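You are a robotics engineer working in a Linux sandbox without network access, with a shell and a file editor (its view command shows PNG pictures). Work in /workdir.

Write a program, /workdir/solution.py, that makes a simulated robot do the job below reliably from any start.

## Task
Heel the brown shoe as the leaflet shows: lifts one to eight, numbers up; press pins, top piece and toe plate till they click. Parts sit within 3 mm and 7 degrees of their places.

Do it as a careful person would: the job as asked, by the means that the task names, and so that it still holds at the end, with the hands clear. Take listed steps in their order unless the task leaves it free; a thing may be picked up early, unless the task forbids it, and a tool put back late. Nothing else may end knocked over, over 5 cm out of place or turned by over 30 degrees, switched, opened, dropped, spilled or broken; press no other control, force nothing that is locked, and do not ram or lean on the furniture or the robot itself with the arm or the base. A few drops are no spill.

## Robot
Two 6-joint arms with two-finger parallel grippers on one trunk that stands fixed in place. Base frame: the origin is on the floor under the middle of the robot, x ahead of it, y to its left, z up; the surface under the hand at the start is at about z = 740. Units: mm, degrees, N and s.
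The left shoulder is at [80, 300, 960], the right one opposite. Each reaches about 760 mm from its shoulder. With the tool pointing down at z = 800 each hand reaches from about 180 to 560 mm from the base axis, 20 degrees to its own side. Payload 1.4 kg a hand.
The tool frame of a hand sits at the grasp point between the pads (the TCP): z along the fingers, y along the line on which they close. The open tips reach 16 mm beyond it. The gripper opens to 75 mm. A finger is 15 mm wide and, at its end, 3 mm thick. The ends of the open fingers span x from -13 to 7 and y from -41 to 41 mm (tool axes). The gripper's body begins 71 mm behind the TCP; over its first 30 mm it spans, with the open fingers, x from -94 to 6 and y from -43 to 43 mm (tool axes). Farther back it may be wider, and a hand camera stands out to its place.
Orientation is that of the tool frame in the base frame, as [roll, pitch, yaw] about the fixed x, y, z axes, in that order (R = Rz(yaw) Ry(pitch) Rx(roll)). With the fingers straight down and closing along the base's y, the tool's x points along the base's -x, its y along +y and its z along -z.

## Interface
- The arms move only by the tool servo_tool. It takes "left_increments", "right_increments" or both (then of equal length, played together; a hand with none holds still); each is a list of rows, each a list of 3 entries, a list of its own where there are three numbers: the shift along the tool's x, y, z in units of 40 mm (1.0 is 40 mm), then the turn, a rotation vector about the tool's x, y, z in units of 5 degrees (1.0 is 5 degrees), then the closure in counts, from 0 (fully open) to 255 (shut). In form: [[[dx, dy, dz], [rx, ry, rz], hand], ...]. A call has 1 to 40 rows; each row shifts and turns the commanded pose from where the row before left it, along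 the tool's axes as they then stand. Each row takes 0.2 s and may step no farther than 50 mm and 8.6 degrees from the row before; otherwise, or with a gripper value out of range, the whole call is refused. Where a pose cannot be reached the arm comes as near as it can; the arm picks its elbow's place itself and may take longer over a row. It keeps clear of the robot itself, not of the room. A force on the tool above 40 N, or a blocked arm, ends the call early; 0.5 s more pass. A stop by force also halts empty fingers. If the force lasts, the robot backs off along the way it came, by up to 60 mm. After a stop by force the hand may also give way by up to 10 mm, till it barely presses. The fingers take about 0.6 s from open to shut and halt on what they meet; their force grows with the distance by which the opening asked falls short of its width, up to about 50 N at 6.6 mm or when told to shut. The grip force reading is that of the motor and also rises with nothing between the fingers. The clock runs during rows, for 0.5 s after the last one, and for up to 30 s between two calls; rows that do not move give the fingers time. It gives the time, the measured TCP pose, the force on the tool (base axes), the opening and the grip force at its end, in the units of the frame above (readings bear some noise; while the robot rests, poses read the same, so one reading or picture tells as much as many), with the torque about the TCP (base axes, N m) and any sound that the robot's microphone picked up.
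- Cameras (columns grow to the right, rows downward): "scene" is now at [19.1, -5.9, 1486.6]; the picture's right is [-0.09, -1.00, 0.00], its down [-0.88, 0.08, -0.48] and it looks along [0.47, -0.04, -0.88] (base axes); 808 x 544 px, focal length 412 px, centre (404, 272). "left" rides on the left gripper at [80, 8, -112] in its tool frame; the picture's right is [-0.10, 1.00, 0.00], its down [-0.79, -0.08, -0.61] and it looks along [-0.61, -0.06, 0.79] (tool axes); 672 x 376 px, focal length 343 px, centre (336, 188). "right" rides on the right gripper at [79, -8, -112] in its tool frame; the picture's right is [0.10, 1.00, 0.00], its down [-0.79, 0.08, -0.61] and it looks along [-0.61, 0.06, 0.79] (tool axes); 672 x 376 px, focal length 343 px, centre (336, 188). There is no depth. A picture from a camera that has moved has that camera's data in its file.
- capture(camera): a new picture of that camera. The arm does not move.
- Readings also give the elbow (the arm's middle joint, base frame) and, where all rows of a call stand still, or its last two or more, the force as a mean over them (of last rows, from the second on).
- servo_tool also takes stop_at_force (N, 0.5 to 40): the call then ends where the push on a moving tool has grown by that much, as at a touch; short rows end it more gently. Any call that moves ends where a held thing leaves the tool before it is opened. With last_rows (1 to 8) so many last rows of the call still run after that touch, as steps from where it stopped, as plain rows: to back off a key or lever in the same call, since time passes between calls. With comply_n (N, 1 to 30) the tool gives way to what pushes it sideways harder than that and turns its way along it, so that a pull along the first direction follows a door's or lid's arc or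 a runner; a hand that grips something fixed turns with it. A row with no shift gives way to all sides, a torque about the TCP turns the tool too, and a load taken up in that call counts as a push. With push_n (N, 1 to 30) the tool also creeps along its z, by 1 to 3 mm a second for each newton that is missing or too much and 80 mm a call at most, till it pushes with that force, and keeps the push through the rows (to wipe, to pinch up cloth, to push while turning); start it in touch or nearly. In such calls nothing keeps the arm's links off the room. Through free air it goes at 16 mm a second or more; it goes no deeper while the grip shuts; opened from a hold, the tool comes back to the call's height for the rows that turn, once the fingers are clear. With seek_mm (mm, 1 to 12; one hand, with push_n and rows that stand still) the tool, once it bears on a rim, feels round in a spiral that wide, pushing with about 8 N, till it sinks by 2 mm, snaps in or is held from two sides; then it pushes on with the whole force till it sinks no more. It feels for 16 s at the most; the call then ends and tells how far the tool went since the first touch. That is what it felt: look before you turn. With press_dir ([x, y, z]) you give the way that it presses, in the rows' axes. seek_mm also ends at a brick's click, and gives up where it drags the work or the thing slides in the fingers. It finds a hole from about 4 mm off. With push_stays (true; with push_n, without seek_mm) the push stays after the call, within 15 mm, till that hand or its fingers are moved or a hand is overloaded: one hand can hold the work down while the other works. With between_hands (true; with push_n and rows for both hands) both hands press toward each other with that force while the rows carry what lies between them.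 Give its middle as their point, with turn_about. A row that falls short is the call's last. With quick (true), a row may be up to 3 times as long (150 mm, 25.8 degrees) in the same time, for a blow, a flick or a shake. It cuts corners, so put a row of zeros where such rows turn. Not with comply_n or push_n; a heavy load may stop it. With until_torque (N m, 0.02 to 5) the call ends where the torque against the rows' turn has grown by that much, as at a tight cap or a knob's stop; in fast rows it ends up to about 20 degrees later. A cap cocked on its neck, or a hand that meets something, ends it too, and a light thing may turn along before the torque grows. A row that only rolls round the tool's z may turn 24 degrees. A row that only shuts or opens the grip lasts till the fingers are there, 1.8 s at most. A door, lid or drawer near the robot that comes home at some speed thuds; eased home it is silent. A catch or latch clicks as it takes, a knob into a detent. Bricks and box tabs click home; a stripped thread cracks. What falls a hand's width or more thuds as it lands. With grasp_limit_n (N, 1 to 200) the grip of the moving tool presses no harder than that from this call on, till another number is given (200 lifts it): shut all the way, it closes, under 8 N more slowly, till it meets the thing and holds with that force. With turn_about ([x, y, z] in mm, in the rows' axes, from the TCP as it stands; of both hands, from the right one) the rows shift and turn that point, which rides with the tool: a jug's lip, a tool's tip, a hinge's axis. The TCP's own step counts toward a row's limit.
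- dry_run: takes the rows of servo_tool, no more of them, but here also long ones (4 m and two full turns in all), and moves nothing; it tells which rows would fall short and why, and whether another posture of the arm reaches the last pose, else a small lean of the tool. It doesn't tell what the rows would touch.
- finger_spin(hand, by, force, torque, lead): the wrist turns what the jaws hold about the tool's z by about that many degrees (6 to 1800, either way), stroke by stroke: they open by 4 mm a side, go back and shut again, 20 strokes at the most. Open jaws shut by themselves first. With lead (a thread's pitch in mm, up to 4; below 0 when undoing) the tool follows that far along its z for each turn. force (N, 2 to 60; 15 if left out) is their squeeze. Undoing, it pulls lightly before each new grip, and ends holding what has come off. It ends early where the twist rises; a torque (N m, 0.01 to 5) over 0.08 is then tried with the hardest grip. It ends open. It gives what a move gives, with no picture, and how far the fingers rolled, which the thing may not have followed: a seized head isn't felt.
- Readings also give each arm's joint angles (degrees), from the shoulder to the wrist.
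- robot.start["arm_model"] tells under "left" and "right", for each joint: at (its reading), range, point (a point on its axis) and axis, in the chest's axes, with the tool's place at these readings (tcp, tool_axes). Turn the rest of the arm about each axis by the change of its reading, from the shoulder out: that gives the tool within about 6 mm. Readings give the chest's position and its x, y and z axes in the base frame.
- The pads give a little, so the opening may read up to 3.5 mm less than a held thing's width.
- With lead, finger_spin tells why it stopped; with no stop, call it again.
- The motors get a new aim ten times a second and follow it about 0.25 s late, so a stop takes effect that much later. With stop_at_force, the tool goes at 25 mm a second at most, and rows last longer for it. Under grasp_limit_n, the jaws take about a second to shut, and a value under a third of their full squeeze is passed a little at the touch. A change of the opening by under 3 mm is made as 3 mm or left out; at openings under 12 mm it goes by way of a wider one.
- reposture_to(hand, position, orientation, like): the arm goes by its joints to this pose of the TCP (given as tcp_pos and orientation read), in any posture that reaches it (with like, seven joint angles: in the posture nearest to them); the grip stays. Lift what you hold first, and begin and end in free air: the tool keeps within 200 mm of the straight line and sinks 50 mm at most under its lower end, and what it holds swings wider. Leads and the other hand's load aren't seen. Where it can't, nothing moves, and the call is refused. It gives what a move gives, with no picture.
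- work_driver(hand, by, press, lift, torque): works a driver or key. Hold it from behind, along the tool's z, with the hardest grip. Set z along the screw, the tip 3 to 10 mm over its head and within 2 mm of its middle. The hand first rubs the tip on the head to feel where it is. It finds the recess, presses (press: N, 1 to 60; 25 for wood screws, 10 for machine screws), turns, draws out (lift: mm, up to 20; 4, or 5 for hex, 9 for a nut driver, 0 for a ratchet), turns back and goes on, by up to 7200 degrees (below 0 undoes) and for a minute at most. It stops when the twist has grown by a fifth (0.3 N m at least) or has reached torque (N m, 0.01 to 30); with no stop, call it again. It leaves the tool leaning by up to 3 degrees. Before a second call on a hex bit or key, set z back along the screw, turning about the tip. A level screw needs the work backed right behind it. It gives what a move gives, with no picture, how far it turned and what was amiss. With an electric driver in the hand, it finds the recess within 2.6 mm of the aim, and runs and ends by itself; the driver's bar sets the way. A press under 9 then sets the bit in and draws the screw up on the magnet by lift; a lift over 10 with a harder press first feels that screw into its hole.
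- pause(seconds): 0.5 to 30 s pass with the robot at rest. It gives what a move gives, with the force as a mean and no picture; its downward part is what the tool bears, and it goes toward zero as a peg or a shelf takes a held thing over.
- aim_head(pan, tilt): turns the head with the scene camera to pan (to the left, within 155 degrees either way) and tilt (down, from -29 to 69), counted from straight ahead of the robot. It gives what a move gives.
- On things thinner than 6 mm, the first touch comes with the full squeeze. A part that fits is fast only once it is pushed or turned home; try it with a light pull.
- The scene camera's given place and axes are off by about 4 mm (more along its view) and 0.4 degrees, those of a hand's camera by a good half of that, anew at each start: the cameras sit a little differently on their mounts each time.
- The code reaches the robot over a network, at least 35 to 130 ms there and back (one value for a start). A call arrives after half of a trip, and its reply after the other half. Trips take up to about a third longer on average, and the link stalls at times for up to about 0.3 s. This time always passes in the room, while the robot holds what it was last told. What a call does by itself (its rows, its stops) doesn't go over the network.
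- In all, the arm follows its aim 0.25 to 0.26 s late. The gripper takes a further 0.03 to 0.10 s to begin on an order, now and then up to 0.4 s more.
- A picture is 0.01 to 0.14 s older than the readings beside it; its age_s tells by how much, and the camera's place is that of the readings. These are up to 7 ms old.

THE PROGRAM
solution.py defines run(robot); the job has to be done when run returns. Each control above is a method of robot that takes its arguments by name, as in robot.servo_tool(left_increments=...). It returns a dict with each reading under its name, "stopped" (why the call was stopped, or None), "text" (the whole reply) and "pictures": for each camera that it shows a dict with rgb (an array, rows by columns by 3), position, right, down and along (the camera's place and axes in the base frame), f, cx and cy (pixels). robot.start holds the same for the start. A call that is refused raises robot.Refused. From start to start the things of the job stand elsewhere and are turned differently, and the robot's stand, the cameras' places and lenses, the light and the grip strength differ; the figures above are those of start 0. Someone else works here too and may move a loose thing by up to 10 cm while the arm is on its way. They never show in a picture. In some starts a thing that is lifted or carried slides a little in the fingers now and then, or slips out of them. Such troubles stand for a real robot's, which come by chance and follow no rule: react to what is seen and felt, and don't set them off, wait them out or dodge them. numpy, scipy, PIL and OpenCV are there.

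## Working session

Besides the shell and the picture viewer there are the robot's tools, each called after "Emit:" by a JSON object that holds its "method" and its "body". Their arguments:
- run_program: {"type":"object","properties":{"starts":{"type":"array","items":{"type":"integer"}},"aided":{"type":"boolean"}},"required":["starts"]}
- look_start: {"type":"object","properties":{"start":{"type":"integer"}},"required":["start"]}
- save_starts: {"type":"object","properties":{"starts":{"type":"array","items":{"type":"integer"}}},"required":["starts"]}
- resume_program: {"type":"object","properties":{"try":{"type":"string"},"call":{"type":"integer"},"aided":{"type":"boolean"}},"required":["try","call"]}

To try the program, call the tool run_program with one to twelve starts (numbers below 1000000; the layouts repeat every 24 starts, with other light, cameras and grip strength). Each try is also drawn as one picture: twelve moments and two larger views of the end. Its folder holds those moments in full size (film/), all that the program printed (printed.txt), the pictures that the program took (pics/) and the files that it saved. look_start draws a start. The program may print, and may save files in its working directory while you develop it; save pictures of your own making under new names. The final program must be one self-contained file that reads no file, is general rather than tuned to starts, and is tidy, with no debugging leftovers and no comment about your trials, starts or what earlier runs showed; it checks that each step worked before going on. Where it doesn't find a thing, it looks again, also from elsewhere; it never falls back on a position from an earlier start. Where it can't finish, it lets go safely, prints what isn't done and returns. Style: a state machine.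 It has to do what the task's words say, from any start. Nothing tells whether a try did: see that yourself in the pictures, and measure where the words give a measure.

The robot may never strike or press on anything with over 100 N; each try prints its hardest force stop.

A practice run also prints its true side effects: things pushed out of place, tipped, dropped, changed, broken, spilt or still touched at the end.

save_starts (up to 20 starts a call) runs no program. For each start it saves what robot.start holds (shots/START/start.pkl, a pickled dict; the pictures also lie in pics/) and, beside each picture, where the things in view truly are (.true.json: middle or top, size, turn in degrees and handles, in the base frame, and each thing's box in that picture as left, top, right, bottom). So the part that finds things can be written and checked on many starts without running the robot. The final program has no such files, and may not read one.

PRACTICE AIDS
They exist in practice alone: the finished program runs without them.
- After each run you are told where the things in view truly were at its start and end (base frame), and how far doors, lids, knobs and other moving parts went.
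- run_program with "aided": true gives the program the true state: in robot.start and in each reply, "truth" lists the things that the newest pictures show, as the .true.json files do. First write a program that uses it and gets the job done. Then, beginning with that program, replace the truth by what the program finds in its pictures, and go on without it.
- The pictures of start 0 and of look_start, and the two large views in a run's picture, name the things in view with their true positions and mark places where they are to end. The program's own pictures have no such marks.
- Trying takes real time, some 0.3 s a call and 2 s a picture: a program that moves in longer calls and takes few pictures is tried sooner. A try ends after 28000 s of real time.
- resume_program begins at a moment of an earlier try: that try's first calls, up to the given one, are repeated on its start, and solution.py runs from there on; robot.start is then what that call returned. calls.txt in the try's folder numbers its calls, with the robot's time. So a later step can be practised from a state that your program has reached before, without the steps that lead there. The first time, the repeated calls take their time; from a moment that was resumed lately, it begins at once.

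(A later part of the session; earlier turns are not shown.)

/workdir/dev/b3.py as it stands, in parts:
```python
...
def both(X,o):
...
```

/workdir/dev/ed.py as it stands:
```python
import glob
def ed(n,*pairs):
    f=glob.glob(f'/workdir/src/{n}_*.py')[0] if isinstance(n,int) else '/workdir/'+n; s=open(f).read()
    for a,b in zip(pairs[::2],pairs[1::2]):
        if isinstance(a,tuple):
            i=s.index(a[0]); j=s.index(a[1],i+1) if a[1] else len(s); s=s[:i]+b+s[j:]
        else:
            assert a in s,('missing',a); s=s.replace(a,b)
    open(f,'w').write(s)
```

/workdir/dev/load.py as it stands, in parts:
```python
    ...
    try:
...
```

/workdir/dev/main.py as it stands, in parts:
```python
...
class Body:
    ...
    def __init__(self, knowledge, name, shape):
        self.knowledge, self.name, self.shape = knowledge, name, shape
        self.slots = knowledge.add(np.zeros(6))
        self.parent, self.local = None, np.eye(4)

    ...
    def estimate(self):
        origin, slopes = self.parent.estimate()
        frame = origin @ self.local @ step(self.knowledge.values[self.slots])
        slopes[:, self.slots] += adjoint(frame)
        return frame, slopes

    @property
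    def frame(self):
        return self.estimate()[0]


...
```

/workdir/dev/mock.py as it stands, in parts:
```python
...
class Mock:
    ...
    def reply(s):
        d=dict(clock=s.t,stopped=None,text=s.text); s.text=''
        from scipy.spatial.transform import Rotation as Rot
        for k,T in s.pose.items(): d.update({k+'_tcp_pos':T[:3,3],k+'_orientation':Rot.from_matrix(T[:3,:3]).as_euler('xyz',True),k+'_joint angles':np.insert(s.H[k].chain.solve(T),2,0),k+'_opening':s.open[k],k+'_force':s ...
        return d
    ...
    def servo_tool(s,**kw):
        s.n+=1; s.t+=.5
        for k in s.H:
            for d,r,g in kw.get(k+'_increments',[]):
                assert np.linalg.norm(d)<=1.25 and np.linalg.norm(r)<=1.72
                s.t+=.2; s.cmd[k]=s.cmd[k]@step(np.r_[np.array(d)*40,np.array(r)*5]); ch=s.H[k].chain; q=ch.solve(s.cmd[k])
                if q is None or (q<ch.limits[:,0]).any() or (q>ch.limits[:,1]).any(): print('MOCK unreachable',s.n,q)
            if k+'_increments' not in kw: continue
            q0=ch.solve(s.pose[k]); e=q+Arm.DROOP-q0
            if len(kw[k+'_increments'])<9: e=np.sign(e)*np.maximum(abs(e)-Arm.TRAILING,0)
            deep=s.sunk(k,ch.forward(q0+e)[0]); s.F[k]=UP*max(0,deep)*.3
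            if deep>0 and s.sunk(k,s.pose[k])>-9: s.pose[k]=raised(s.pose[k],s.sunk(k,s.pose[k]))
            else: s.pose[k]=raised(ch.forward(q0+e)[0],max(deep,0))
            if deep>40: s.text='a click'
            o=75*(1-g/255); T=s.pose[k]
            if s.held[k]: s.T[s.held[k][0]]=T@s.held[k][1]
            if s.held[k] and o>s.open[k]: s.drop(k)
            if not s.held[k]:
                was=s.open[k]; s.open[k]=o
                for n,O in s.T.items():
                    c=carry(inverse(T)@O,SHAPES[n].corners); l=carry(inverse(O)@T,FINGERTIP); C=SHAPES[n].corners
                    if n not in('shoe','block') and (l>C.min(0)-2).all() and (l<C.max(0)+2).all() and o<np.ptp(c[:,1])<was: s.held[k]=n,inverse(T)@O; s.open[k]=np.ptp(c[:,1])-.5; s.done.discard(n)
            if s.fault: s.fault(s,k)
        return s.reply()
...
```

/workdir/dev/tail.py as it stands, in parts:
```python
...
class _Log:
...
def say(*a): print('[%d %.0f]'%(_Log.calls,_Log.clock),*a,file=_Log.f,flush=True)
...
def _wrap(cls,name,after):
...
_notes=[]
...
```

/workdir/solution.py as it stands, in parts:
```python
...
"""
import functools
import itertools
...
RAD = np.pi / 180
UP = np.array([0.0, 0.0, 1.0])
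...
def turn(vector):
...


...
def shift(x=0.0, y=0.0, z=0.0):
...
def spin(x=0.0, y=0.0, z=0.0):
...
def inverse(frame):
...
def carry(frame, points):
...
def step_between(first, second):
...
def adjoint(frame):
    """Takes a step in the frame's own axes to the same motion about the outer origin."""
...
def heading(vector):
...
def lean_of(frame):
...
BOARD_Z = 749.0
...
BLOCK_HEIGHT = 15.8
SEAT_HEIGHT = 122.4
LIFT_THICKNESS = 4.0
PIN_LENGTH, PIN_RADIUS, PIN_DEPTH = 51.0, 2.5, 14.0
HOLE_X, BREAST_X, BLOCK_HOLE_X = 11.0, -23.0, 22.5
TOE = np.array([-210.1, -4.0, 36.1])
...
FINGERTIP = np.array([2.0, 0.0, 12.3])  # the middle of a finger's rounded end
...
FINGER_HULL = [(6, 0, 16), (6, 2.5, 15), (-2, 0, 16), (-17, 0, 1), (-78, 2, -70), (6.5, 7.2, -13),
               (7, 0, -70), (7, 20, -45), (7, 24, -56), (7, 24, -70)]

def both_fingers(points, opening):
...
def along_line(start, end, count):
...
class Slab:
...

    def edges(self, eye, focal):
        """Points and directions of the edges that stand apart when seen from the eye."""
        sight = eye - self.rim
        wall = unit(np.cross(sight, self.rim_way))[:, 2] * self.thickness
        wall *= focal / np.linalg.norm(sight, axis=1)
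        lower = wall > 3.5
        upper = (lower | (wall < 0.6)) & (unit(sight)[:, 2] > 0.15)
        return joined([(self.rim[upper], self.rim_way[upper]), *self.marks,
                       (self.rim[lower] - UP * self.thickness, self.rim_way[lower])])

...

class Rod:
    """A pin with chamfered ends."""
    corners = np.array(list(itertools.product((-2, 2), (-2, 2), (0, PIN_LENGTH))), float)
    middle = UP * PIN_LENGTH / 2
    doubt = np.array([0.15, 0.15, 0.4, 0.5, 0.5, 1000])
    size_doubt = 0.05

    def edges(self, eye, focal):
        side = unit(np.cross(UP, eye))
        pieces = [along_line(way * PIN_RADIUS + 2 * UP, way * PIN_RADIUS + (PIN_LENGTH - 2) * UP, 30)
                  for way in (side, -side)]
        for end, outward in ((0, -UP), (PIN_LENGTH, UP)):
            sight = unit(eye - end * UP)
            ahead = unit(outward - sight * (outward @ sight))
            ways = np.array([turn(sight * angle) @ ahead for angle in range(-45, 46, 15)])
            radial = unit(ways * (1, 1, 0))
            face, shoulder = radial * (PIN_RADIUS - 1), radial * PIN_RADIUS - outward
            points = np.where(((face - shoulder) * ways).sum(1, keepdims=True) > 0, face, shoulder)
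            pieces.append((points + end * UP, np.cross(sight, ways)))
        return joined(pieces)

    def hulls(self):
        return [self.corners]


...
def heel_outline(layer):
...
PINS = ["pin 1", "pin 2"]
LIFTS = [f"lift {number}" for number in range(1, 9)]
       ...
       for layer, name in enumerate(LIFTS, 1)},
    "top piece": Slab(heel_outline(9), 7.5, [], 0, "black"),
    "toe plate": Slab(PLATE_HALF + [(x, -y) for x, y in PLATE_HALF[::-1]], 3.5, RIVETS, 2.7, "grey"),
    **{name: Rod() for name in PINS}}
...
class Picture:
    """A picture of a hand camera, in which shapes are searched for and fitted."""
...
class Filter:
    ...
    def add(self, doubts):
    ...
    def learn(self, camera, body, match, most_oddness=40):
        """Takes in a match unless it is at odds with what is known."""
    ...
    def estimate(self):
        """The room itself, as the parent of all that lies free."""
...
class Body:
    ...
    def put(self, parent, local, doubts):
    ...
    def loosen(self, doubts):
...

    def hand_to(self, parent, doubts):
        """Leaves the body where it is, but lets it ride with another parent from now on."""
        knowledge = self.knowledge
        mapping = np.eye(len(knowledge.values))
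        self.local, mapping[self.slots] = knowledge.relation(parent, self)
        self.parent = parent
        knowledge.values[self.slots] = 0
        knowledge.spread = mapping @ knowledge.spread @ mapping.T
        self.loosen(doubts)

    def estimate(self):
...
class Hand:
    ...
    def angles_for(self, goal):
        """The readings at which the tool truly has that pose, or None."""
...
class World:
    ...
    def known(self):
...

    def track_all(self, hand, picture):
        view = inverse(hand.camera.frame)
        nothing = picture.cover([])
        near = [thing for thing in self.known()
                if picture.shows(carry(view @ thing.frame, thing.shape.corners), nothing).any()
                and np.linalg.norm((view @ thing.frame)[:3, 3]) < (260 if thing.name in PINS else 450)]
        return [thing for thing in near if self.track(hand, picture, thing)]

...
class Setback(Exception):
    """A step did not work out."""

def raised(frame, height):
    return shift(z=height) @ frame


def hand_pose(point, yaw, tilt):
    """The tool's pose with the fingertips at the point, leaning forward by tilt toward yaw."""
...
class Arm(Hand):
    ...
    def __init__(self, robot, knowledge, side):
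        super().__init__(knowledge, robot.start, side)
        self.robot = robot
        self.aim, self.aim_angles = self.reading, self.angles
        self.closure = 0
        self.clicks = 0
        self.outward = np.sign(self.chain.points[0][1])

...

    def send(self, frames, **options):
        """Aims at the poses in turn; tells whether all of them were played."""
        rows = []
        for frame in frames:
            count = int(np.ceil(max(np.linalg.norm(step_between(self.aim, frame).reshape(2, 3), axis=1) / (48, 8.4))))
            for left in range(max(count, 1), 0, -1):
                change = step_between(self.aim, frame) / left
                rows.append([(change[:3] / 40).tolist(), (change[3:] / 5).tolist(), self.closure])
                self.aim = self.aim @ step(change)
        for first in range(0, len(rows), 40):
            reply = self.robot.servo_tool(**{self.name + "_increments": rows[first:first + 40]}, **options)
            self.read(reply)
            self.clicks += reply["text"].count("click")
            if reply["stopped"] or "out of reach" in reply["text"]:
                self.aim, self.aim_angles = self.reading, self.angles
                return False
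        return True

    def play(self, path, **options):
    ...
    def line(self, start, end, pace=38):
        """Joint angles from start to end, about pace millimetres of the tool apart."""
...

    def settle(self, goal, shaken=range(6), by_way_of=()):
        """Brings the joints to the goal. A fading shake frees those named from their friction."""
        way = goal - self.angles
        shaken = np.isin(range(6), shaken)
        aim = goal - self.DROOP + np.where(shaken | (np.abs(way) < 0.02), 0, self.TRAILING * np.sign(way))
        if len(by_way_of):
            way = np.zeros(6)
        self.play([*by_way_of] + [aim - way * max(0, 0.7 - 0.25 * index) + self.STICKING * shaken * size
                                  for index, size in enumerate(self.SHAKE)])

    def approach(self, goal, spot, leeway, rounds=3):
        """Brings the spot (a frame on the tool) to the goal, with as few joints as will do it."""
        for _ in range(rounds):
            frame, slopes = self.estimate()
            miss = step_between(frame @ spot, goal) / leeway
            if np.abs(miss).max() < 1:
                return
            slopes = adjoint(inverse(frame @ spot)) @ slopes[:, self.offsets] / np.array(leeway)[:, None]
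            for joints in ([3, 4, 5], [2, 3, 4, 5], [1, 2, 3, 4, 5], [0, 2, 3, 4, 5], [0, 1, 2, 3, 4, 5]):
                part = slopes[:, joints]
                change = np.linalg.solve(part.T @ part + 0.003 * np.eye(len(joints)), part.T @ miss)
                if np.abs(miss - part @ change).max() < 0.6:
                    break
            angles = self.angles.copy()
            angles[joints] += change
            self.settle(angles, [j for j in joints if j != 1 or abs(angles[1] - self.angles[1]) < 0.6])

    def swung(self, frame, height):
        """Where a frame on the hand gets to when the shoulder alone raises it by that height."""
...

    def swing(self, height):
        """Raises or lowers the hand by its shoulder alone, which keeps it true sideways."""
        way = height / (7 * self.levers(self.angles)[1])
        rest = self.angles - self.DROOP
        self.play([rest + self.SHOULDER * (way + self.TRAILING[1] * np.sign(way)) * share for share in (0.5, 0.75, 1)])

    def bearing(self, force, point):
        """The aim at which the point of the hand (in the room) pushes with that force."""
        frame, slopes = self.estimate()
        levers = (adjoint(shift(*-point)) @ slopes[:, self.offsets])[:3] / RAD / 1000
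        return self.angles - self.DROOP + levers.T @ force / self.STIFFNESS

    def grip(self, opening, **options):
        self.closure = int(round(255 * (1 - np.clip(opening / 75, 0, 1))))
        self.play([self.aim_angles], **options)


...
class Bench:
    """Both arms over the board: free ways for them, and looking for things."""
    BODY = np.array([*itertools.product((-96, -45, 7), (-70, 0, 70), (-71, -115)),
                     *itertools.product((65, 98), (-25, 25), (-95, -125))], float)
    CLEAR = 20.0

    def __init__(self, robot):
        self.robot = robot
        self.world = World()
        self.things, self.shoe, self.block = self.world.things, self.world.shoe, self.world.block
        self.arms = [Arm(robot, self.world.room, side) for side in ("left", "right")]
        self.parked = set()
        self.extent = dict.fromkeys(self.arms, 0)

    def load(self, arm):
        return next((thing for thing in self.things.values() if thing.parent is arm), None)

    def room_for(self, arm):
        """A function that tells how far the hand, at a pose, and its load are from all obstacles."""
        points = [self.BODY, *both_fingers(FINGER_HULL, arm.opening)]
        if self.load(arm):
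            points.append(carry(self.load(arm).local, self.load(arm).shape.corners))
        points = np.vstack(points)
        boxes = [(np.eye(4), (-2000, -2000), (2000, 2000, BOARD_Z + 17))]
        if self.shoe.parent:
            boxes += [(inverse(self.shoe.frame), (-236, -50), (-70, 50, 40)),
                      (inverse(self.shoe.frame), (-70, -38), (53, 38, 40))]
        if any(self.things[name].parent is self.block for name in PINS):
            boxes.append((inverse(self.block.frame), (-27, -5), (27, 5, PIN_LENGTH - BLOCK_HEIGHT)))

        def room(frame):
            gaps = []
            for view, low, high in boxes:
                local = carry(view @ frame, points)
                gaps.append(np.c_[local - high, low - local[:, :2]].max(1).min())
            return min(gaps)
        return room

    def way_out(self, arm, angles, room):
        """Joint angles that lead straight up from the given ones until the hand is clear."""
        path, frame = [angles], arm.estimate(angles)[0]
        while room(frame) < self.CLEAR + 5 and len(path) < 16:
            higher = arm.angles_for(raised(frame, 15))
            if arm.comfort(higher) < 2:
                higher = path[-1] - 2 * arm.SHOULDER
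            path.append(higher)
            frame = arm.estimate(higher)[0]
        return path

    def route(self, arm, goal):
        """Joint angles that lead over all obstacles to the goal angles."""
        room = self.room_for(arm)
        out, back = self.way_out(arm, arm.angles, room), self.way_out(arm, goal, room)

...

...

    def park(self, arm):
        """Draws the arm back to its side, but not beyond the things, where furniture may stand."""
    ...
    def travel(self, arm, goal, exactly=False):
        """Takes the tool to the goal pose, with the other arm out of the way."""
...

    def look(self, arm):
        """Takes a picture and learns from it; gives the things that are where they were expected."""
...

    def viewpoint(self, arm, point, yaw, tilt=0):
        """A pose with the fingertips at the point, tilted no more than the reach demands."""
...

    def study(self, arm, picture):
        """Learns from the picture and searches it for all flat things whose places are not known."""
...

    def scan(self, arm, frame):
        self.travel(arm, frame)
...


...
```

View /workdir/v/s.png

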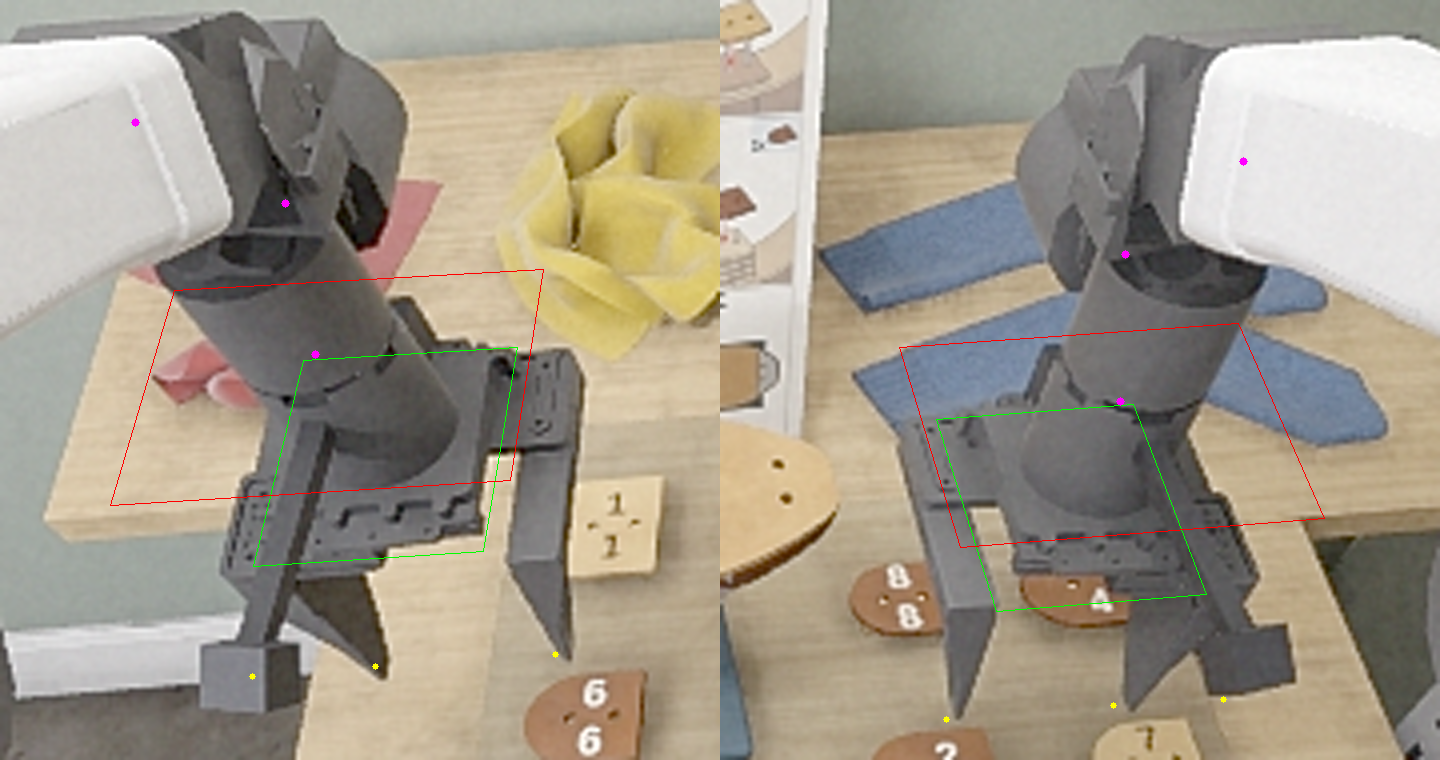

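```bash
cd /workdir && python - <<'E'
import sys; sys.path.insert(0,'dev')
from ed import ed
ed(1,"import functools","import enum\nimport functools")
ed(2,"SEAT_HEIGHT = 122.4","SEAT_HEIGHT = 122.8","LIFT_THICKNESS = 4.0","LIFT_THICKNESS, TOP_THICKNESS, PLATE_THICKNESS, PEG_LENGTH = 4.5, 7.5, 3.5, 5.5",
"51.0, 2.5, 14.0","51.0, 2.5, 10.5",
"(7, 24, -56), (7, 24, -70)]","(7, 24, -56), (7, 24, -70)]",
('class Rod:','    def edges(self, eye, focal):\n        side'),'''class Rod:
    """A pin with chamfered ends, whose lower part may be sunk in a hole."""
    middle = UP * PIN_LENGTH / 2
    size = np.full(2, 2 * PIN_RADIUS)
    doubt = np.array([0.15, 0.15, 0.4, 0.5, 0.5, 1000])
    size_doubt = 0.05
    sunk = 0.0

    @property
    def corners(self):
        return np.array(list(itertools.product((-2, 2), (-2, 2), (self.sunk, PIN_LENGTH))), float)

''',
"""        pieces = [along_line(way * PIN_RADIUS + 2 * UP, way * PIN_RADIUS + (PIN_LENGTH - 2) * UP, 30)
                  for way in (side, -side)]
        for end, outward in ((0, -UP), (PIN_LENGTH, UP)):""",
"""        pieces = [along_line(way * PIN_RADIUS + (self.sunk + 2) * UP, way * PIN_RADIUS + (PIN_LENGTH - 2) * UP,
                             int(0.6 * (PIN_LENGTH - self.sunk))) for way in (side, -side)]
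        for end, outward in ((PIN_LENGTH, UP), (0, -UP))[:1 if self.sunk else 2]:""",
"heel_outline(9), 7.5,","heel_outline(9), TOP_THICKNESS,","PLATE_HALF[::-1]], 3.5,","PLATE_HALF[::-1]], PLATE_THICKNESS,")
ed(5,'''self.clicks += reply["text"].count("click")''','''self.clicks += sum(str(reply.get("heard")).count(sound) for sound in ("snap", "click"))''',
"        self.closure = 0\n","        self.bias = np.zeros(6)\n        self.closure = 0\n",
("    def settle(","    def approach("),'''    def settle(self, goal, shaken=range(6), by_way_of=()):
        """Brings the joints to the goal. A fading shake frees those named from their friction."""
        way = goal - self.angles
        if len(by_way_of):
            way, self.bias = np.zeros((2, 6))
        shaken = np.isin(range(6), shaken)
        aim = goal - self.DROOP + np.where(shaken, -self.bias, self.TRAILING * np.sign(way))
        self.play([*by_way_of] + [aim - way * max(0, 0.7 - 0.25 * index) + self.STICKING * shaken * size
                                  for index, size in enumerate(self.SHAKE)])
        self.bias += shaken * np.clip(self.angles - goal, -1, 1) * (0.5 if np.abs(way).max() < 2 else 0.25)

''',
("    def swing(","    def bearing("),'''    def swing(self, height):
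        """Raises or lowers the hand gently by its shoulder alone, which keeps it true sideways.
        Gives the height that is still missing, as when something is in the way."""
        lever = 7 * self.levers(self.angles)[1]
        way, aim = np.sign(height / lever), self.angles - self.DROOP
        goal, lead = self.angles[1] + height / lever, self.TRAILING[1]
        for _ in range(3):
            aim[1] = goal - self.DROOP[1] + way * lead
            self.play([aim - self.SHOULDER * (goal - self.angles[1]) * share for share in (0.6, 0.3, 0)])
            missing = way * (goal - self.angles[1])
            if missing < 0.12 or lead > 1.5:
                break
            lead += missing
        return missing * abs(lever)

''',
("    def bearing(","    def grip("),'''    def bear(self, force):
        """Lets the fingertips push down with that force."""
        frame, slopes = self.estimate()
        levers = (adjoint(shift(*-carry(frame, FINGERTIP))) @ slopes[:, self.offsets])[2] / RAD / 1000
        self.play(self.line(self.aim_angles, self.angles - self.DROOP - levers * force / self.STIFFNESS, 15))

    def push(self, most):
        """Pushes down harder and harder, up to that force, and eases off. Tells whether it clicked."""
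        before = self.clicks
        for force in range(4, most + 1, 4):
            clicked = self.clicks > before
            self.bear(force)
            if clicked:
                break
        self.bear(force / 3)
        self.bear(0)
        return self.clicks > before

''',
"    def send(",'''    def facing(self, frame):
        """The yaw at which the hand points from its shoulder to that place."""
        return heading(frame[:3, 3] - self.chain.points[0])

    def send(''')
ed(6,("    BODY = ","    CLEAR"),'''    BODY = np.array([*itertools.product((-95, -45, 7), (-44, 0, 44), (-71, -100)),
                     *itertools.product((-74, -14), (-30, 30), (-140, -180)),
                     *itertools.product((65, 98), (-25, 25), (-95, -125))], float)
    FINGER_BACKS = [(x, 24, z) for x, z in ((7, -56), (-20, -56), (-45, -56), (-70, -70), (-94, -85))]
''',
("    def room_for(","    def way_out("),'''    def bulk(self, opening):
        """Points on the hand, without the fingers' ends."""
        return np.vstack([self.BODY, *both_fingers(self.FINGER_BACKS, opening)])

    def room_for(self, points):
        """A function that tells how far these points of the tool, at a pose, are from all obstacles."""
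        ways = np.array([turn(UP * angle)[:, 0] for angle in range(0, 360, 15)] + [UP])
        obstacles = [carry(self.shoe.frame, self.shoe.shape.outline + 9 * UP)] if self.shoe.local[2, 3] else []
        obstacles += [carry(pin.frame, pin.shape.corners) for pin in self.pins if pin.parent is self.block]
        extents = [(obstacle @ ways.T).max(0) for obstacle in obstacles]

        def room(frame):
            along = carry(frame, points) @ ways.T
            return min([along[:, -1].min() - BOARD_Z - 17, *((along - extent).max(1).min() for extent in extents)])
        return room

''',
"        room = self.room_for(arm)\n",'''        load = self.load(arm)
        room = self.room_for(np.vstack([self.bulk(arm.opening), *both_fingers(FINGER_HULL, arm.opening),
                                        carry(load.local, load.shape.corners) if load else FINGERTIP]))
''',
"        self.arms = ","        self.pins = [self.things[name] for name in PINS]\n        self.arms = ",
("    def look(","    def viewpoint("),'''    def expect(self, arm, *things):
        """Takes a picture and learns from it. The things named have to be about where they were."""
        load = self.load(arm)
        if load:
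            load.loosen([0.15, 0.15, 0.15, 0.4, 0.4, 0.4])
        picture = self.picture(arm)
        seen = self.world.track_all(arm, picture)
        for thing in things:
            if thing not in seen and not self.world.follow(arm, picture, thing):
                raise Missing(thing)

''',
("    def scan(",None),'''    def scan(self, arm, point, yaw=0, tilt=0):
        frame = self.viewpoint(arm, point, yaw, tilt)
        if frame is not None:
            self.travel(arm, frame)
            self.study(arm, self.picture(arm))

    def rise(self):
        """Studies the first pictures and lifts both hands from where they stand."""
        for arm in self.arms:
            self.study(arm, Picture(self.robot.start["pictures"][arm.name]))
            self.extent[arm] = max((arm.outward * thing.frame[1, 3] for thing in self.world.known()), default=0)
            higher = self.viewpoint(arm, carry(arm.frame, FINGERTIP) + (-30, 0, 90), 0)
            arm.play(arm.line(arm.angles, arm.angles_for(higher)))

    def sweep(self, views, wanted=()):
        """Looks over the board from those views with each hand, or until all wanted things are found."""
        for arm in self.arms[::-1]:
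            for x, y, z, yaw, tilt in views:
                if not (wanted and all(thing.parent for thing in wanted)):
                    self.scan(arm, (x, arm.outward * y, z), arm.outward * yaw, tilt)

    def search(self, thing):
        """Looks for a thing around the place where it was last seen, then everywhere."""
        if thing.local[2, 3]:
            x, y = (thing.local @ shift(*thing.shape.middle))[:2, 3]
            arm = max(self.arms, key=lambda arm: arm.outward * y)
            for ahead, aside, z in ((-50, 0, 960), (-120, -70, 960), (10, -50, 980)):
                if not thing.parent:
                    out = min(arm.outward * y + aside, max(self.extent[arm], 250))
                    self.scan(arm, (x + ahead, arm.outward * out, z))
        self.sweep(self.FIRST_VIEWS + self.MORE_VIEWS, [thing])
        if not thing.parent:
            raise Setback(f"the {thing.name} is nowhere to be seen")

''',
"    CLEAR = 20.0\n",'''    CLEAR = 20.0
    # Where the left hand looks from (x, y, z, yaw, tilt); the right one mirrors it.
    FIRST_VIEWS = [(430, 200, 960, -10, 5), (300, 50, 950, 0, 0), (440, 90, 980, -15, 10)]
    MORE_VIEWS = [(400, 20, 1010, -10, 10), (480, 120, 1000, -25, 20), (330, 230, 960, 0, 0), (240, 120, 940, 0, 0)]
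''')
ed(5,"def raised(",'''class Missing(Setback):
    """A thing is not where it was expected."""

    def __init__(self, thing):
        super().__init__(f"the {thing.name} is not where it was expected")
        self.thing = thing


def raised(''')
ed(4,"    def track_all(",'''    def follow(self, hand, picture, body):
        """Looks for a body that may have slid or tipped a little; tells whether it is found."""
        before = self.room.spread.copy()
        for share in (0.3, 1):
            body.loosen(share * self.play_of(body))
            match = self.match(hand, picture, body)
            if match and match.share > 0.75 and match.seen > 0.25 and self.room.learn(hand.camera, body, match):
                return True
        self.room.spread = before
        return False

    def play_of(self, body):
        """How far a body may slide and turn unnoticed, by what holds it."""
        if body.parent is self.room:
            return np.array([6, 6, 0.2 if body is self.shoe else 4, 0.3, 0.3, 5])
        if isinstance(body.parent, Hand):
            return np.array([5, 5, 4, 10, 10, 0] if body.name in PINS else [1, 5, 3, 12, 4, 5])
        return np.array([0.5, 0.5, 4, 3, 3, 0] if body.name in PINS else [1, 1, 10, 5, 5, 3])

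    def track_all(''',
"    def hand_to(",'''    def forget(self):
        """Gives up its place, and only remembers where to begin a search."""
        self.parent, self.local = None, self.frame

    def hand_to(''')
open('src/7_job.py','w').write('''
# ---------------------------------------------------------------- choosing an arm and a grip

class Seat(NamedTuple):
    """Where a part belongs, how far above that it begins to engage, and the opening to press it with."""
    frame: np.ndarray
    entry: float = 0.0
    pressing: float = 0.0


PIN_TOP = PIN_LENGTH - PIN_DEPTH
STACK_TOP = len(LIFTS) * LIFT_THICKNESS
SEATS = {  # on the shoe, in the leaflet's order
    **{name: Seat(shift(x, 0, -PIN_DEPTH), PIN_DEPTH) for name, x in zip(PINS, (-HOLE_X, HOLE_X))},
    **{name: Seat(shift(z=(below + 1) * LIFT_THICKNESS), PIN_TOP - below * LIFT_THICKNESS, 34)
       for below, name in enumerate(LIFTS)},
    "top piece": Seat(shift(z=STACK_TOP + TOP_THICKNESS), PIN_TOP - STACK_TOP, 18),
    "toe plate": Seat(shift(*TOE + PLATE_THICKNESS * UP), PEG_LENGTH)}


class Plan(NamedTuple):
    """Which arm takes a part, with which pose of the tool on the part, and where it puts it."""
    arm: Arm
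    grasp: np.ndarray
    base: Body
    seat: Seat


def opening_for(part):
    return 22 if part.name in PINS else min(part.shape.size[0] + 13, 75)


def grasps(arm, part):
    """Poses of the tool on the part, each with its tilt. Flat parts are held by their two ends."""
    if part.name in PINS:
        point, yaws = 36 * UP, [arm.facing(part.frame) - heading(part.frame[:3, 0])]
    else:
        point, yaws = part.shape.middle - UP * max(1.2, part.shape.thickness - 4), (-90, 90)
    return [(hand_pose(point, yaw, tilt), tilt) for yaw in yaws for tilt in range(14, 47, 4)]


def strain(arm, room, frame, height):
    """How awkward it is to work at that pose and up to that height above it; infinite if it can't be."""
    gap = room(frame)
    comfort = min(arm.comfort(arm.angles_for(raised(frame, rise))) for rise in (0, height))
    return np.inf if gap < 4 or comfort < 5 else 3 * max(16 - comfort, 0) + 1.5 * max(18 - gap, 0)


def make_plan(bench, part):
    """The easiest way to the part's seat, or else to the pin block, where the other arm takes over."""
    seat = SEATS[part.name]
    room = bench.room_for(bench.bulk(opening_for(part)))
    home = bench.shoe.frame @ seat.frame
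    plans = []
    for arm in bench.arms:
        for grasp, tilt in grasps(arm, part):
            cost = abs(tilt - 24) + strain(arm, room, part.frame @ grasp, 40)
            if cost == np.inf:
                continue
            goals = [(0, bench.shoe, seat)]
            if part.name in PINS:
                yaw = arm.facing(home) - heading((home @ grasp)[:3, 2])
                goals = [(0, bench.shoe, seat._replace(frame=seat.frame @ spin(z=yaw)))]
            else:
                square = heading(home[:3, 0]) - heading(bench.block.frame[:3, 0])
                goals += [(45 + abs(yaw), bench.block, Seat(shift(z=part.shape.thickness) @ spin(z=square + yaw)
                                                            @ shift(*-part.shape.middle)))
                          for yaw in (0, 40, -40, 80, -80)]
            plans += [(cost + detour + strain(arm, room, base.frame @ goal.frame @ grasp, goal.entry + 25),
                       Plan(arm, grasp, base, goal)) for detour, base, goal in goals]
    cost, plan = min(plans, key=lambda entry: entry[0], default=(np.inf, None))
    if cost == np.inf:
        raise Setback(f"the {part.name} is out of reach")
    return plan


# ---------------------------------------------------------------- the job

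class State(enum.Enum):
    SURVEY = enum.auto()
    CHOOSE = enum.auto()
    LOCATE = enum.auto()
    PICK = enum.auto()
    OFFER = enum.auto()
    SLIDE = enum.auto()
    PUSH = enum.auto()
    RELEASE = enum.auto()
    CHECK = enum.auto()
    PRESS = enum.auto()
    RECOVER = enum.auto()
    LEAVE = enum.auto()
    END = enum.auto()


class Job:
    """The state machine. Each state is a method that gives the next state or raises a Setback."""
    MOST_SETBACKS = 10

    def __init__(self, robot):
        self.bench = Bench(robot)
        self.to_do = [self.bench.things[name] for name in SEATS]
        self.clicked = set()
        self.part = self.plan = self.arm = self.setback = None
        self.setbacks = 0

    def run(self):
        state = State.SURVEY
        while state is not State.END:
            try:
                state = getattr(self, state.name.lower())()
            except Setback as setback:
                self.setback, self.setbacks = setback, self.setbacks + 1
                state = State.RECOVER if self.setbacks <= self.MOST_SETBACKS else State.LEAVE

    def survey(self):
        self.bench.rise()
        self.bench.sweep(Bench.FIRST_VIEWS)
        return State.CHOOSE

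    def choose(self):
        if not self.to_do:
            return State.LEAVE
        self.part = self.to_do[0]
        return State.LOCATE

    def locate(self):
        bench, part = self.bench, self.part
        if not bench.shoe.parent:
            bench.search(bench.shoe)
        if not bench.block.parent:
            bench.search(bench.block)
        for pin, x in zip(bench.pins, (-BLOCK_HOLE_X, BLOCK_HOLE_X)):
            if not pin.parent and not pin.local[2, 3]:
                pin.put(bench.block, shift(x, 0, -BLOCK_HEIGHT), [0.3, 0.3, 0.3, 1, 1, 0])
                pin.shape.sunk = BLOCK_HEIGHT
        if not part.parent:
            bench.search(part)
        if part.parent is bench.shoe:
            return State.CHECK
        return State.OFFER if part.parent is self.arm else State.PICK

    def pick(self):
        bench, part = self.bench, self.part
        self.plan = make_plan(bench, part)
        arm, grasp = self.arm, _ = self.plan[:2]
        tip = shift(*FINGERTIP)
        arm.grip(opening_for(part))
        bench.travel(arm, raised(part.frame @ grasp, 35 if part.name in PINS else 24), exactly=True)
        bench.expect(arm, part)
        self.line_up(lambda: (part.frame @ grasp @ tip, tip), [part], [1.2, 1.5, 1.0, 1.5, 3, 2.5], 0)
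        arm.grip(0, grasp_limit_n=25 if part.name in LIFTS else 200)
        if not self.holds():
            raise Missing(part)
        if part.name in PINS:
            part.loosen([0.3, 0.3, 0.1, 1.5, 1.5, 0])
            bench.expect(arm)
            part.hand_to(arm, [0.4, 0.4, 0.3, 1, 1, 0])
            part.shape.sunk = 0
        else:
            part.hand_to(arm, [1.5, 1, 1, 3, 2, 3])
        return State.OFFER

    def offer(self):
        """Brings the part over its place and lets it begin to engage."""
        bench, part, (arm, _, base, seat) = self.bench, self.part, self.plan

        def aim():
            return base.frame @ raised(seat.frame, seat.entry), inverse(arm.frame) @ part.frame

        goal, spot = aim()
        bench.travel(arm, raised(goal, 22) @ inverse(spot), exactly=True)
        bench.expect(arm, part, base)
        leeway = [0.7, 0.7, 2.5, 1.5, 1.5, 8 if part.name in PINS else 1.5] if seat.entry else [3, 2, 3, 3, 2, 4]
        height = self.line_up(aim, [part, base], leeway, 6)
        if arm.swing(-height - min(seat.entry, 7)) > 4.5:
            raise Setback(f"the {part.name} did not go on")
        if base is bench.block:
            return State.RELEASE
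        return State.SLIDE if part.name in LIFTS else State.PUSH

    def slide(self):
        """Takes a lift down the pins."""
        arm = self.arm
        goal = self.bench.shoe.frame @ raised(self.plan.seat.frame, 1) @ inverse(self.part.frame) @ arm.frame
        if arm.frame[2, 3] - goal[2, 3] > 4:
            arm.play(arm.line(arm.aim_angles, arm.angles_for(goal), 8))
        return State.RELEASE

    def push(self):
        """Presses the held part home."""
        if not self.arm.push(28):
            raise Setback(f"the {self.part.name} did not click")
        self.clicked.add(self.part)
        return State.RELEASE

    def release(self):
        bench, part, (arm, _, base, seat) = self.bench, self.part, self.plan
        arm.grip(min(arm.opening + 11, 75))
        if part.name in PINS:
            part.put(base, seat.frame, [0.2, 0.2, 0.5, 0.7, 0.7, 0])
            part.shape.sunk = PIN_DEPTH
        elif base is bench.shoe:
            part.put(base, seat.frame, [0.4, 0.4, 2, 2, 2, 1.5])
        else:
            part.put(bench.world.room, base.frame @ seat.frame, [3, 3, 1, 0.5, 0.5, 4])
        bench.shoe.loosen([1, 1, 0, 0, 0, 0.5])
        return State.CHECK if base is bench.shoe else State.PICK

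    def check(self):
        """Looks whether the part sits in its place."""
        bench, part, arm = self.bench, self.part, self.arm
        home = bench.shoe.frame @ SEATS[part.name].frame
        bench.travel(arm, bench.viewpoint(arm, (*home[:2, 3], bench.shoe.frame[2, 3] + 68), 0, 8))
        bench.expect(arm, bench.shoe, part)
        miss = step_between(bench.shoe.frame @ SEATS[part.name].frame, part.frame)
        if part.name not in PINS and (np.linalg.norm(miss[:3]) > 2 or np.linalg.norm(miss[3:]) > 4):
            raise Setback(f"the {part.name} does not sit right")
        if part.name in LIFTS:
            bench.world.buried.update(bench.things[name] for name in LIFTS[:LIFTS.index(part.name)])
            for pin in bench.pins:
                pin.shape.sunk += LIFT_THICKNESS
        self.to_do.remove(part)
        self.setbacks = 0
        return State.CHOOSE

    def recover(self):
        arm, part = self.arm, self.part
        if isinstance(self.setback, Missing):
            self.setback.thing.forget()
        if part.parent is arm and not self.holds():
            part.forget()
        if part.parent is not arm:
            arm.grip(opening_for(part))
        arm.swing(12)
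        return State.LOCATE

    def leave(self):
        for arm in self.bench.arms:
            self.bench.park(arm)
        if self.to_do:
            print(f"Stopped: {self.setback}. Not done: {', '.join(part.name for part in self.to_do)}.")
        return State.END

    def holds(self):
        return -3.6 < self.arm.opening - self.part.shape.size[0] < 2

    def line_up(self, aim, watched, leeway, gap):
        """Brings a frame on the hand to that gap over its goal, as the pictures show both.
        aim gives the goal and the frame. The result is the gap that was reached."""
        arm, leeway = self.arm, np.array(leeway)
        for patience in np.linspace(1.1, 1.8, 6):
            goal, spot = aim()
            arm.approach(arm.swung(goal, gap), spot, leeway)
            self.bench.expect(arm, *watched)
            goal, spot = aim()
            height = (arm.frame @ spot - goal)[2, 3]
            miss = step_between(goal, raised(arm.swung(arm.frame @ spot, -height), height - gap))
            if (np.abs(miss) < patience * leeway).all():
                return height
        raise Setback("the hand does not come to rest in its place")


def run(robot):
    Job(robot).run()
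''')
open('dev/tail.py','a').write('''
def _state(name):
    old=getattr(Job,name)
    def new(s):
        _Log.part=s.part; _Log.job=s
        if name not in('choose','locate'): say('==',name.upper(),s.part and s.part.name, s.setback if name=='recover' else '')
        try: r=old(s)
        except Setback as e: say('XX',name,s.part and s.part.name,e); raise
        if name=='pick': say('opening',s.arm.opening)
        if name=='check': say('sits',s.part.name,step_between(s.bench.shoe.frame@SEATS[s.part.name].frame,s.part.frame))
        if name=='offer': say('inhand',step_between(inverse(s.plan.grasp),inverse(s.arm.frame)@s.part.frame))
        return r
    setattr(Job,name,new)
for _s in State:
    if hasattr(Job,_s.name.lower()): _state(_s.name.lower())
_mp=make_plan
def make_plan(bench,part):
    p=_mp(bench,part); T=part.frame@p.grasp; say('plan',part.name,p.arm.name,'tilt %.0f yaw %.0f'%(180-lean_of(T),heading(T[:3,1])-90),'to',p.base.name,p.arm.angles_for(T).round(),p.arm.angles_for(p.base.frame@p.seat.frame@p.grasp).round()); return p
def _where(s):
    j=_Log.job
    return step_between(j.plan.base.frame@j.plan.seat.frame,j.part.frame) if j.part.parent is s else carry(inverse(j.part.frame)@s.frame,FINGERTIP) if j.part.parent else ''
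_wrap(Arm,'swing',lambda s,r,h:say('swing %.1f missing %.1f'%(h,r),_where(s),s.force))
_wrap(Arm,'bear',lambda s,r,f:say('  bear %.0f'%f,_where(s),s.force))
_wrap(Job,'line_up',lambda s,r,aim,*a:say('lined up',step_between(aim()[0],s.arm.swung(s.arm.frame@aim()[1],-r)),'%.1f'%r))
_wrap(World,'follow',lambda s,r,h,p,b:(say('follow',b.name,r,['%.2f/%.2f %s'%(a,c,d.round(1)) for _,a,c,d in _notes]),_notes.clear()))
''')
ed('dev/mock.py',"d=dict(clock=s.t,stopped=None,text=s.text); s.text=''","d=dict(clock=s.t,stopped=None,text='',**({'heard':s.text} if s.text else {})); s.text=''","'a click'","'snap'","857.4","861.3","871.4","871.8","+4*n+","+4.5*n+","907.5","907.9")
E
cat > dev/build.sh <<'E'
cd /workdir; cat src/[0-9]_*.py dev/tail.py > solution.py
E
sh dev/build.sh; (python dev/mock.py 6 & python dev/mock.py 19; wait) 2>&1 | tail; grep -E "plan|XX|Error|line |sits" /tmp/mock6/log.txt | cut -c1-170|head -60; grep -E "plan|XX|Error|line " /tmp/mock19/log.txt | cut -c1-170 | head -40
```

```text
                       ^^^^^^^^^^^^^^^
  File "/workdir/solution.py", line 603, in frame
    return self.estimate()[0]
           ~~~~~~~~~~~~~^^
  File "/workdir/solution.py", line 596, in estimate
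    origin, slopes = self.parent.estimate()
                     ^^^^^^^^^^^^^^^^^^^^
AttributeError: 'NoneType' object has no attribute 'estimate'

mock 6 done 0 calls 4 pics 1 sim 5 real 4
  File "/workdir/solution.py", line 1391, in run
  File "/workdir/solution.py", line 1344, in run
  File "/workdir/solution.py", line 1190, in run
  File "/workdir/solution.py", line 1400, in new
  File "/workdir/solution.py", line 1197, in survey
  File "/workdir/solution.py", line 1066, in sweep
  File "/workdir/solution.py", line 1050, in scan
  File "/workdir/solution.py", line 1019, in travel
  File "/workdir/solution.py", line 983, in route
  File "/workdir/solution.py", line 960, in room_for
    obstacles = [carry(self.shoe.frame, self.shoe.shape.outline + 9 * UP)] if self.shoe.local[2, 3] else []
  File "/workdir/solution.py", line 603, in frame
  File "/workdir/solution.py", line 596, in estimate
AttributeError: 'NoneType' object has no attribute 'estimate'
  File "/workdir/solution.py", line 1391, in run
  File "/workdir/solution.py", line 1344, in run
  File "/workdir/solution.py", line 1190, in run
  File "/workdir/solution.py", line 1400, in new
  File "/workdir/solution.py", line 1197, in survey
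  File "/workdir/solution.py", line 1066, in sweep
  File "/workdir/solution.py", line 1050, in scan
  File "/workdir/solution.py", line 1019, in travel
  File "/workdir/solution.py", line 983, in route
  File "/workdir/solution.py", line 960, in room_for
    obstacles = [carry(self.shoe.frame, self.shoe.shape.outline + 9 * UP)] if self.shoe.local[2, 3] else []
  File "/workdir/solution.py", line 603, in frame
  File "/workdir/solution.py", line 596, in estimate
AttributeError: 'NoneType' object has no attribute 'estimate'
```

```bash
cd /workdir && python - <<'E'
import sys; sys.path.insert(0,'dev')
from ed import ed
ed(4,"self.parent, self.local = None, np.eye(4)","self.parent = self.local = self.last_seen = None",
"self.parent, self.local = None, self.frame","self.parent, self.last_seen = None, self.frame",
"""        return frame, slopes

    @property
    def frame(self):
        return self.estimate()[0]
""","""        return frame, slopes

    @property
    def frame(self):
        return self.estimate()[0] if self.parent else self.last_seen
""")
ed(6,"        obstacles = [carry(self.shoe.frame, self.shoe.shape.outline + 9 * UP)] if self.shoe.local[2, 3] else []","        obstacles = [] if self.shoe.frame is None else [carry(self.shoe.frame, self.shoe.shape.outline + 9 * UP)]",
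"if thing.local[2, 3]:","if thing.frame is not None:","(thing.local @ shift","(thing.frame @ shift")
ed(7,"if not pin.parent and not pin.local[2, 3]:","if pin.frame is None:")
E
sh dev/build.sh; (python dev/mock.py 6 & python dev/mock.py 19; wait) 2>&1 | tail -4; grep -E "plan|XX|Error|line |sits" /tmp/mock6/log.txt | cut -c1-170|head -60; grep -E "plan|XX|Error|line " /tmp/mock19/log.txt | cut -c1-170 | head -40
```

```text
Stopped: the pin 1 is nowhere to be seen. Not done: pin 1, pin 2, lift 1, lift 2, lift 3, lift 4, lift 5, lift 6, lift 7, lift 8, top piece, toe plate.
mock 6 done 0 calls 237 pics 182 sim 374 real 56
Stopped: the pin 2 is nowhere to be seen. Not done: pin 2, lift 1, lift 2, lift 3, lift 4, lift 5, lift 6, lift 7, lift 8, top piece, toe plate.
mock 19 done 1 calls 251 pics 188 sim 404 real 57
[16 16] plan pin 1 left tilt 22 yaw -43 to shoe [ 43.  27. 116.  15.  90.  -0.] [24. 36. 73. 48. 90. -0.]
[38 44] XX check pin 1 the pin 1 is not where it was expected
[76 76] XX locate pin 1 the pin 1 is nowhere to be seen
[114 109] XX locate pin 1 the pin 1 is nowhere to be seen
[152 142] XX locate pin 1 the pin 1 is nowhere to be seen
[190 174] XX locate pin 1 the pin 1 is nowhere to be seen
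[228 207] XX locate pin 1 the pin 1 is nowhere to be seen
[266 240] XX locate pin 1 the pin 1 is nowhere to be seen
[304 273] XX locate pin 1 the pin 1 is nowhere to be seen
[342 306] XX locate pin 1 the pin 1 is nowhere to be seen
[380 339] XX locate pin 1 the pin 1 is nowhere to be seen
[418 372] XX locate pin 1 the pin 1 is nowhere to be seen
[16 16] plan pin 1 right tilt 30 yaw 23 to shoe [ 23.  18. 132.  -0.  90.  -0.] [28. 46. 58. 45. 90.  0.]
[38 45] plan pin 2 right tilt 35 yaw 29 to shoe [ 29.  19. 134.  -9.  90.  -0.] [29. 45. 62. 38. 90.  0.]
[59 73] XX check pin 2 the pin 2 is not where it was expected
[96 104] XX locate pin 2 the pin 2 is nowhere to be seen
[134 137] XX locate pin 2 the pin 2 is nowhere to be seen
[172 170] XX locate pin 2 the pin 2 is nowhere to be seen
[210 203] XX locate pin 2 the pin 2 is nowhere to be seen
[248 237] XX locate pin 2 the pin 2 is nowhere to be seen
[286 270] XX locate pin 2 the pin 2 is nowhere to be seen
[324 303] XX locate pin 2 the pin 2 is nowhere to be seen
[362 337] XX locate pin 2 the pin 2 is nowhere to be seen
[400 370] XX locate pin 2 the pin 2 is nowhere to be seen
[438 403] XX locate pin 2 the pin 2 is nowhere to be seen
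```

```bash
cd /workdir && grep -E "^\[(2[2-9]|3[0-9]) " /tmp/mock6/log.txt | cut -c1-200; cp /tmp/mock6/o038.jpg v/s.jpg
```

```text
[22 25] look l block:1.00/0.70 L8:0.80/0.67 top piece:1.00/0.23 toe plate:1.00/0.85 pin 1:1.00/1.00[-0.1 -0.1  0.2 -0.   0.1  0. ]
[22 25] lined up [-0.05 -0.19  0.02 -0.21  0.76  0.21] 0.4
[24 25] look l block:1.00/0.69 L2:1.00/0.26 top piece:1.00/0.23 toe plate:0.99/1.00 pin 2:1.00/0.67
[24 25] opening 5.335775002419577
[24 25] == OFFER pin 1 
[25 31]   settle [0, 1, 2, 3, 4, 5] [24. 37. 64. 57. 90. -0.] dq [ 0. -0.  0. -0.  0. -0.] dp [-0.  0. -0.]
[26 31] look l shoe:1.00/0.87[-0.  -0.5 -0.1 -0.   0.1 -0. ] L2:1.00/0.25 pin 1:1.00/0.53[ 0.1  0.1  0.2  0.4 -0.4  0. ]
[27 34]   settle [2, 3, 4, 5] [24. 37. 68. 54. 90. -0.] dq [ 0. -0.  0. -0.  0.  0.] dp [ 0. -0.  0.]
[28 34] look l shoe:1.00/0.89[ 0.1 -0.1 -0.1  0.   0.  -0. ] L2:1.00/0.20 pin 1:1.00/0.53[-0.1 -0.   0.1  0.4 -0.4  0. ]
[28 34] lined up [-0.22 -0.35  0.   -0.31  0.35  0.13] 6.2
[29 35] swing -13.2 missing 0.0 [-1.18 -1.4   3.48 -0.95  0.94  0.13] [0. 0. 0.]
[29 35] inhand [ 0.23  0.27 -0.3   0.48 -0.84  0.11]
[29 35] == PUSH pin 1 
[30 35]   bear 4 [-1.18 -1.41  0.54 -0.95  0.94  0.13] [0.   0.   4.47]
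[31 36]   bear 8 [-1.18 -1.41  0.54 -0.95  0.94  0.13] [0.   0.   9.81]
[32 37] !! servo_tool {'heard': 'snap'}
[32 37]   bear 12 [-1.18 -1.41  0.54 -0.95  0.94  0.13] [ 0.    0.   14.03]
[33 38]   bear 16 [-30.62 -32.93 -48.73  -8.87   8.39   0.11] [0. 0. 0.]
[34 39]   bear 5 [-33.76 -36.29 -57.35  -9.84   9.3    0.1 ] [0. 0. 0.]
[35 40]   bear 0 [-33.76 -36.29 -57.35  -9.84   9.3    0.1 ] [0. 0. 0.]
[35 40] == RELEASE pin 1 
[36 40] == CHECK pin 1 
[38 44] look l shoe:1.00/0.62[-0.1 -0.2  0.1 -0.1 -0.1  0.1] L5:1.00/0.57 ~pin 1:0.04/1.00[ 0.  -0.  -0.   0.   0.1  0. ]
[38 44] follow pin 1 False ['0.22/1.00 [ 0.  -0.1 -2.4  1.5 -1.2  0. ]', '0.22/1.00 [ 0.2 -0.2 -2.7  1.3 -1.4  0. ]']
[38 44] XX check pin 1 the pin 1 is not where it was expected
[38 44] == RECOVER pin 1 the pin 1 is not where it was expected
```

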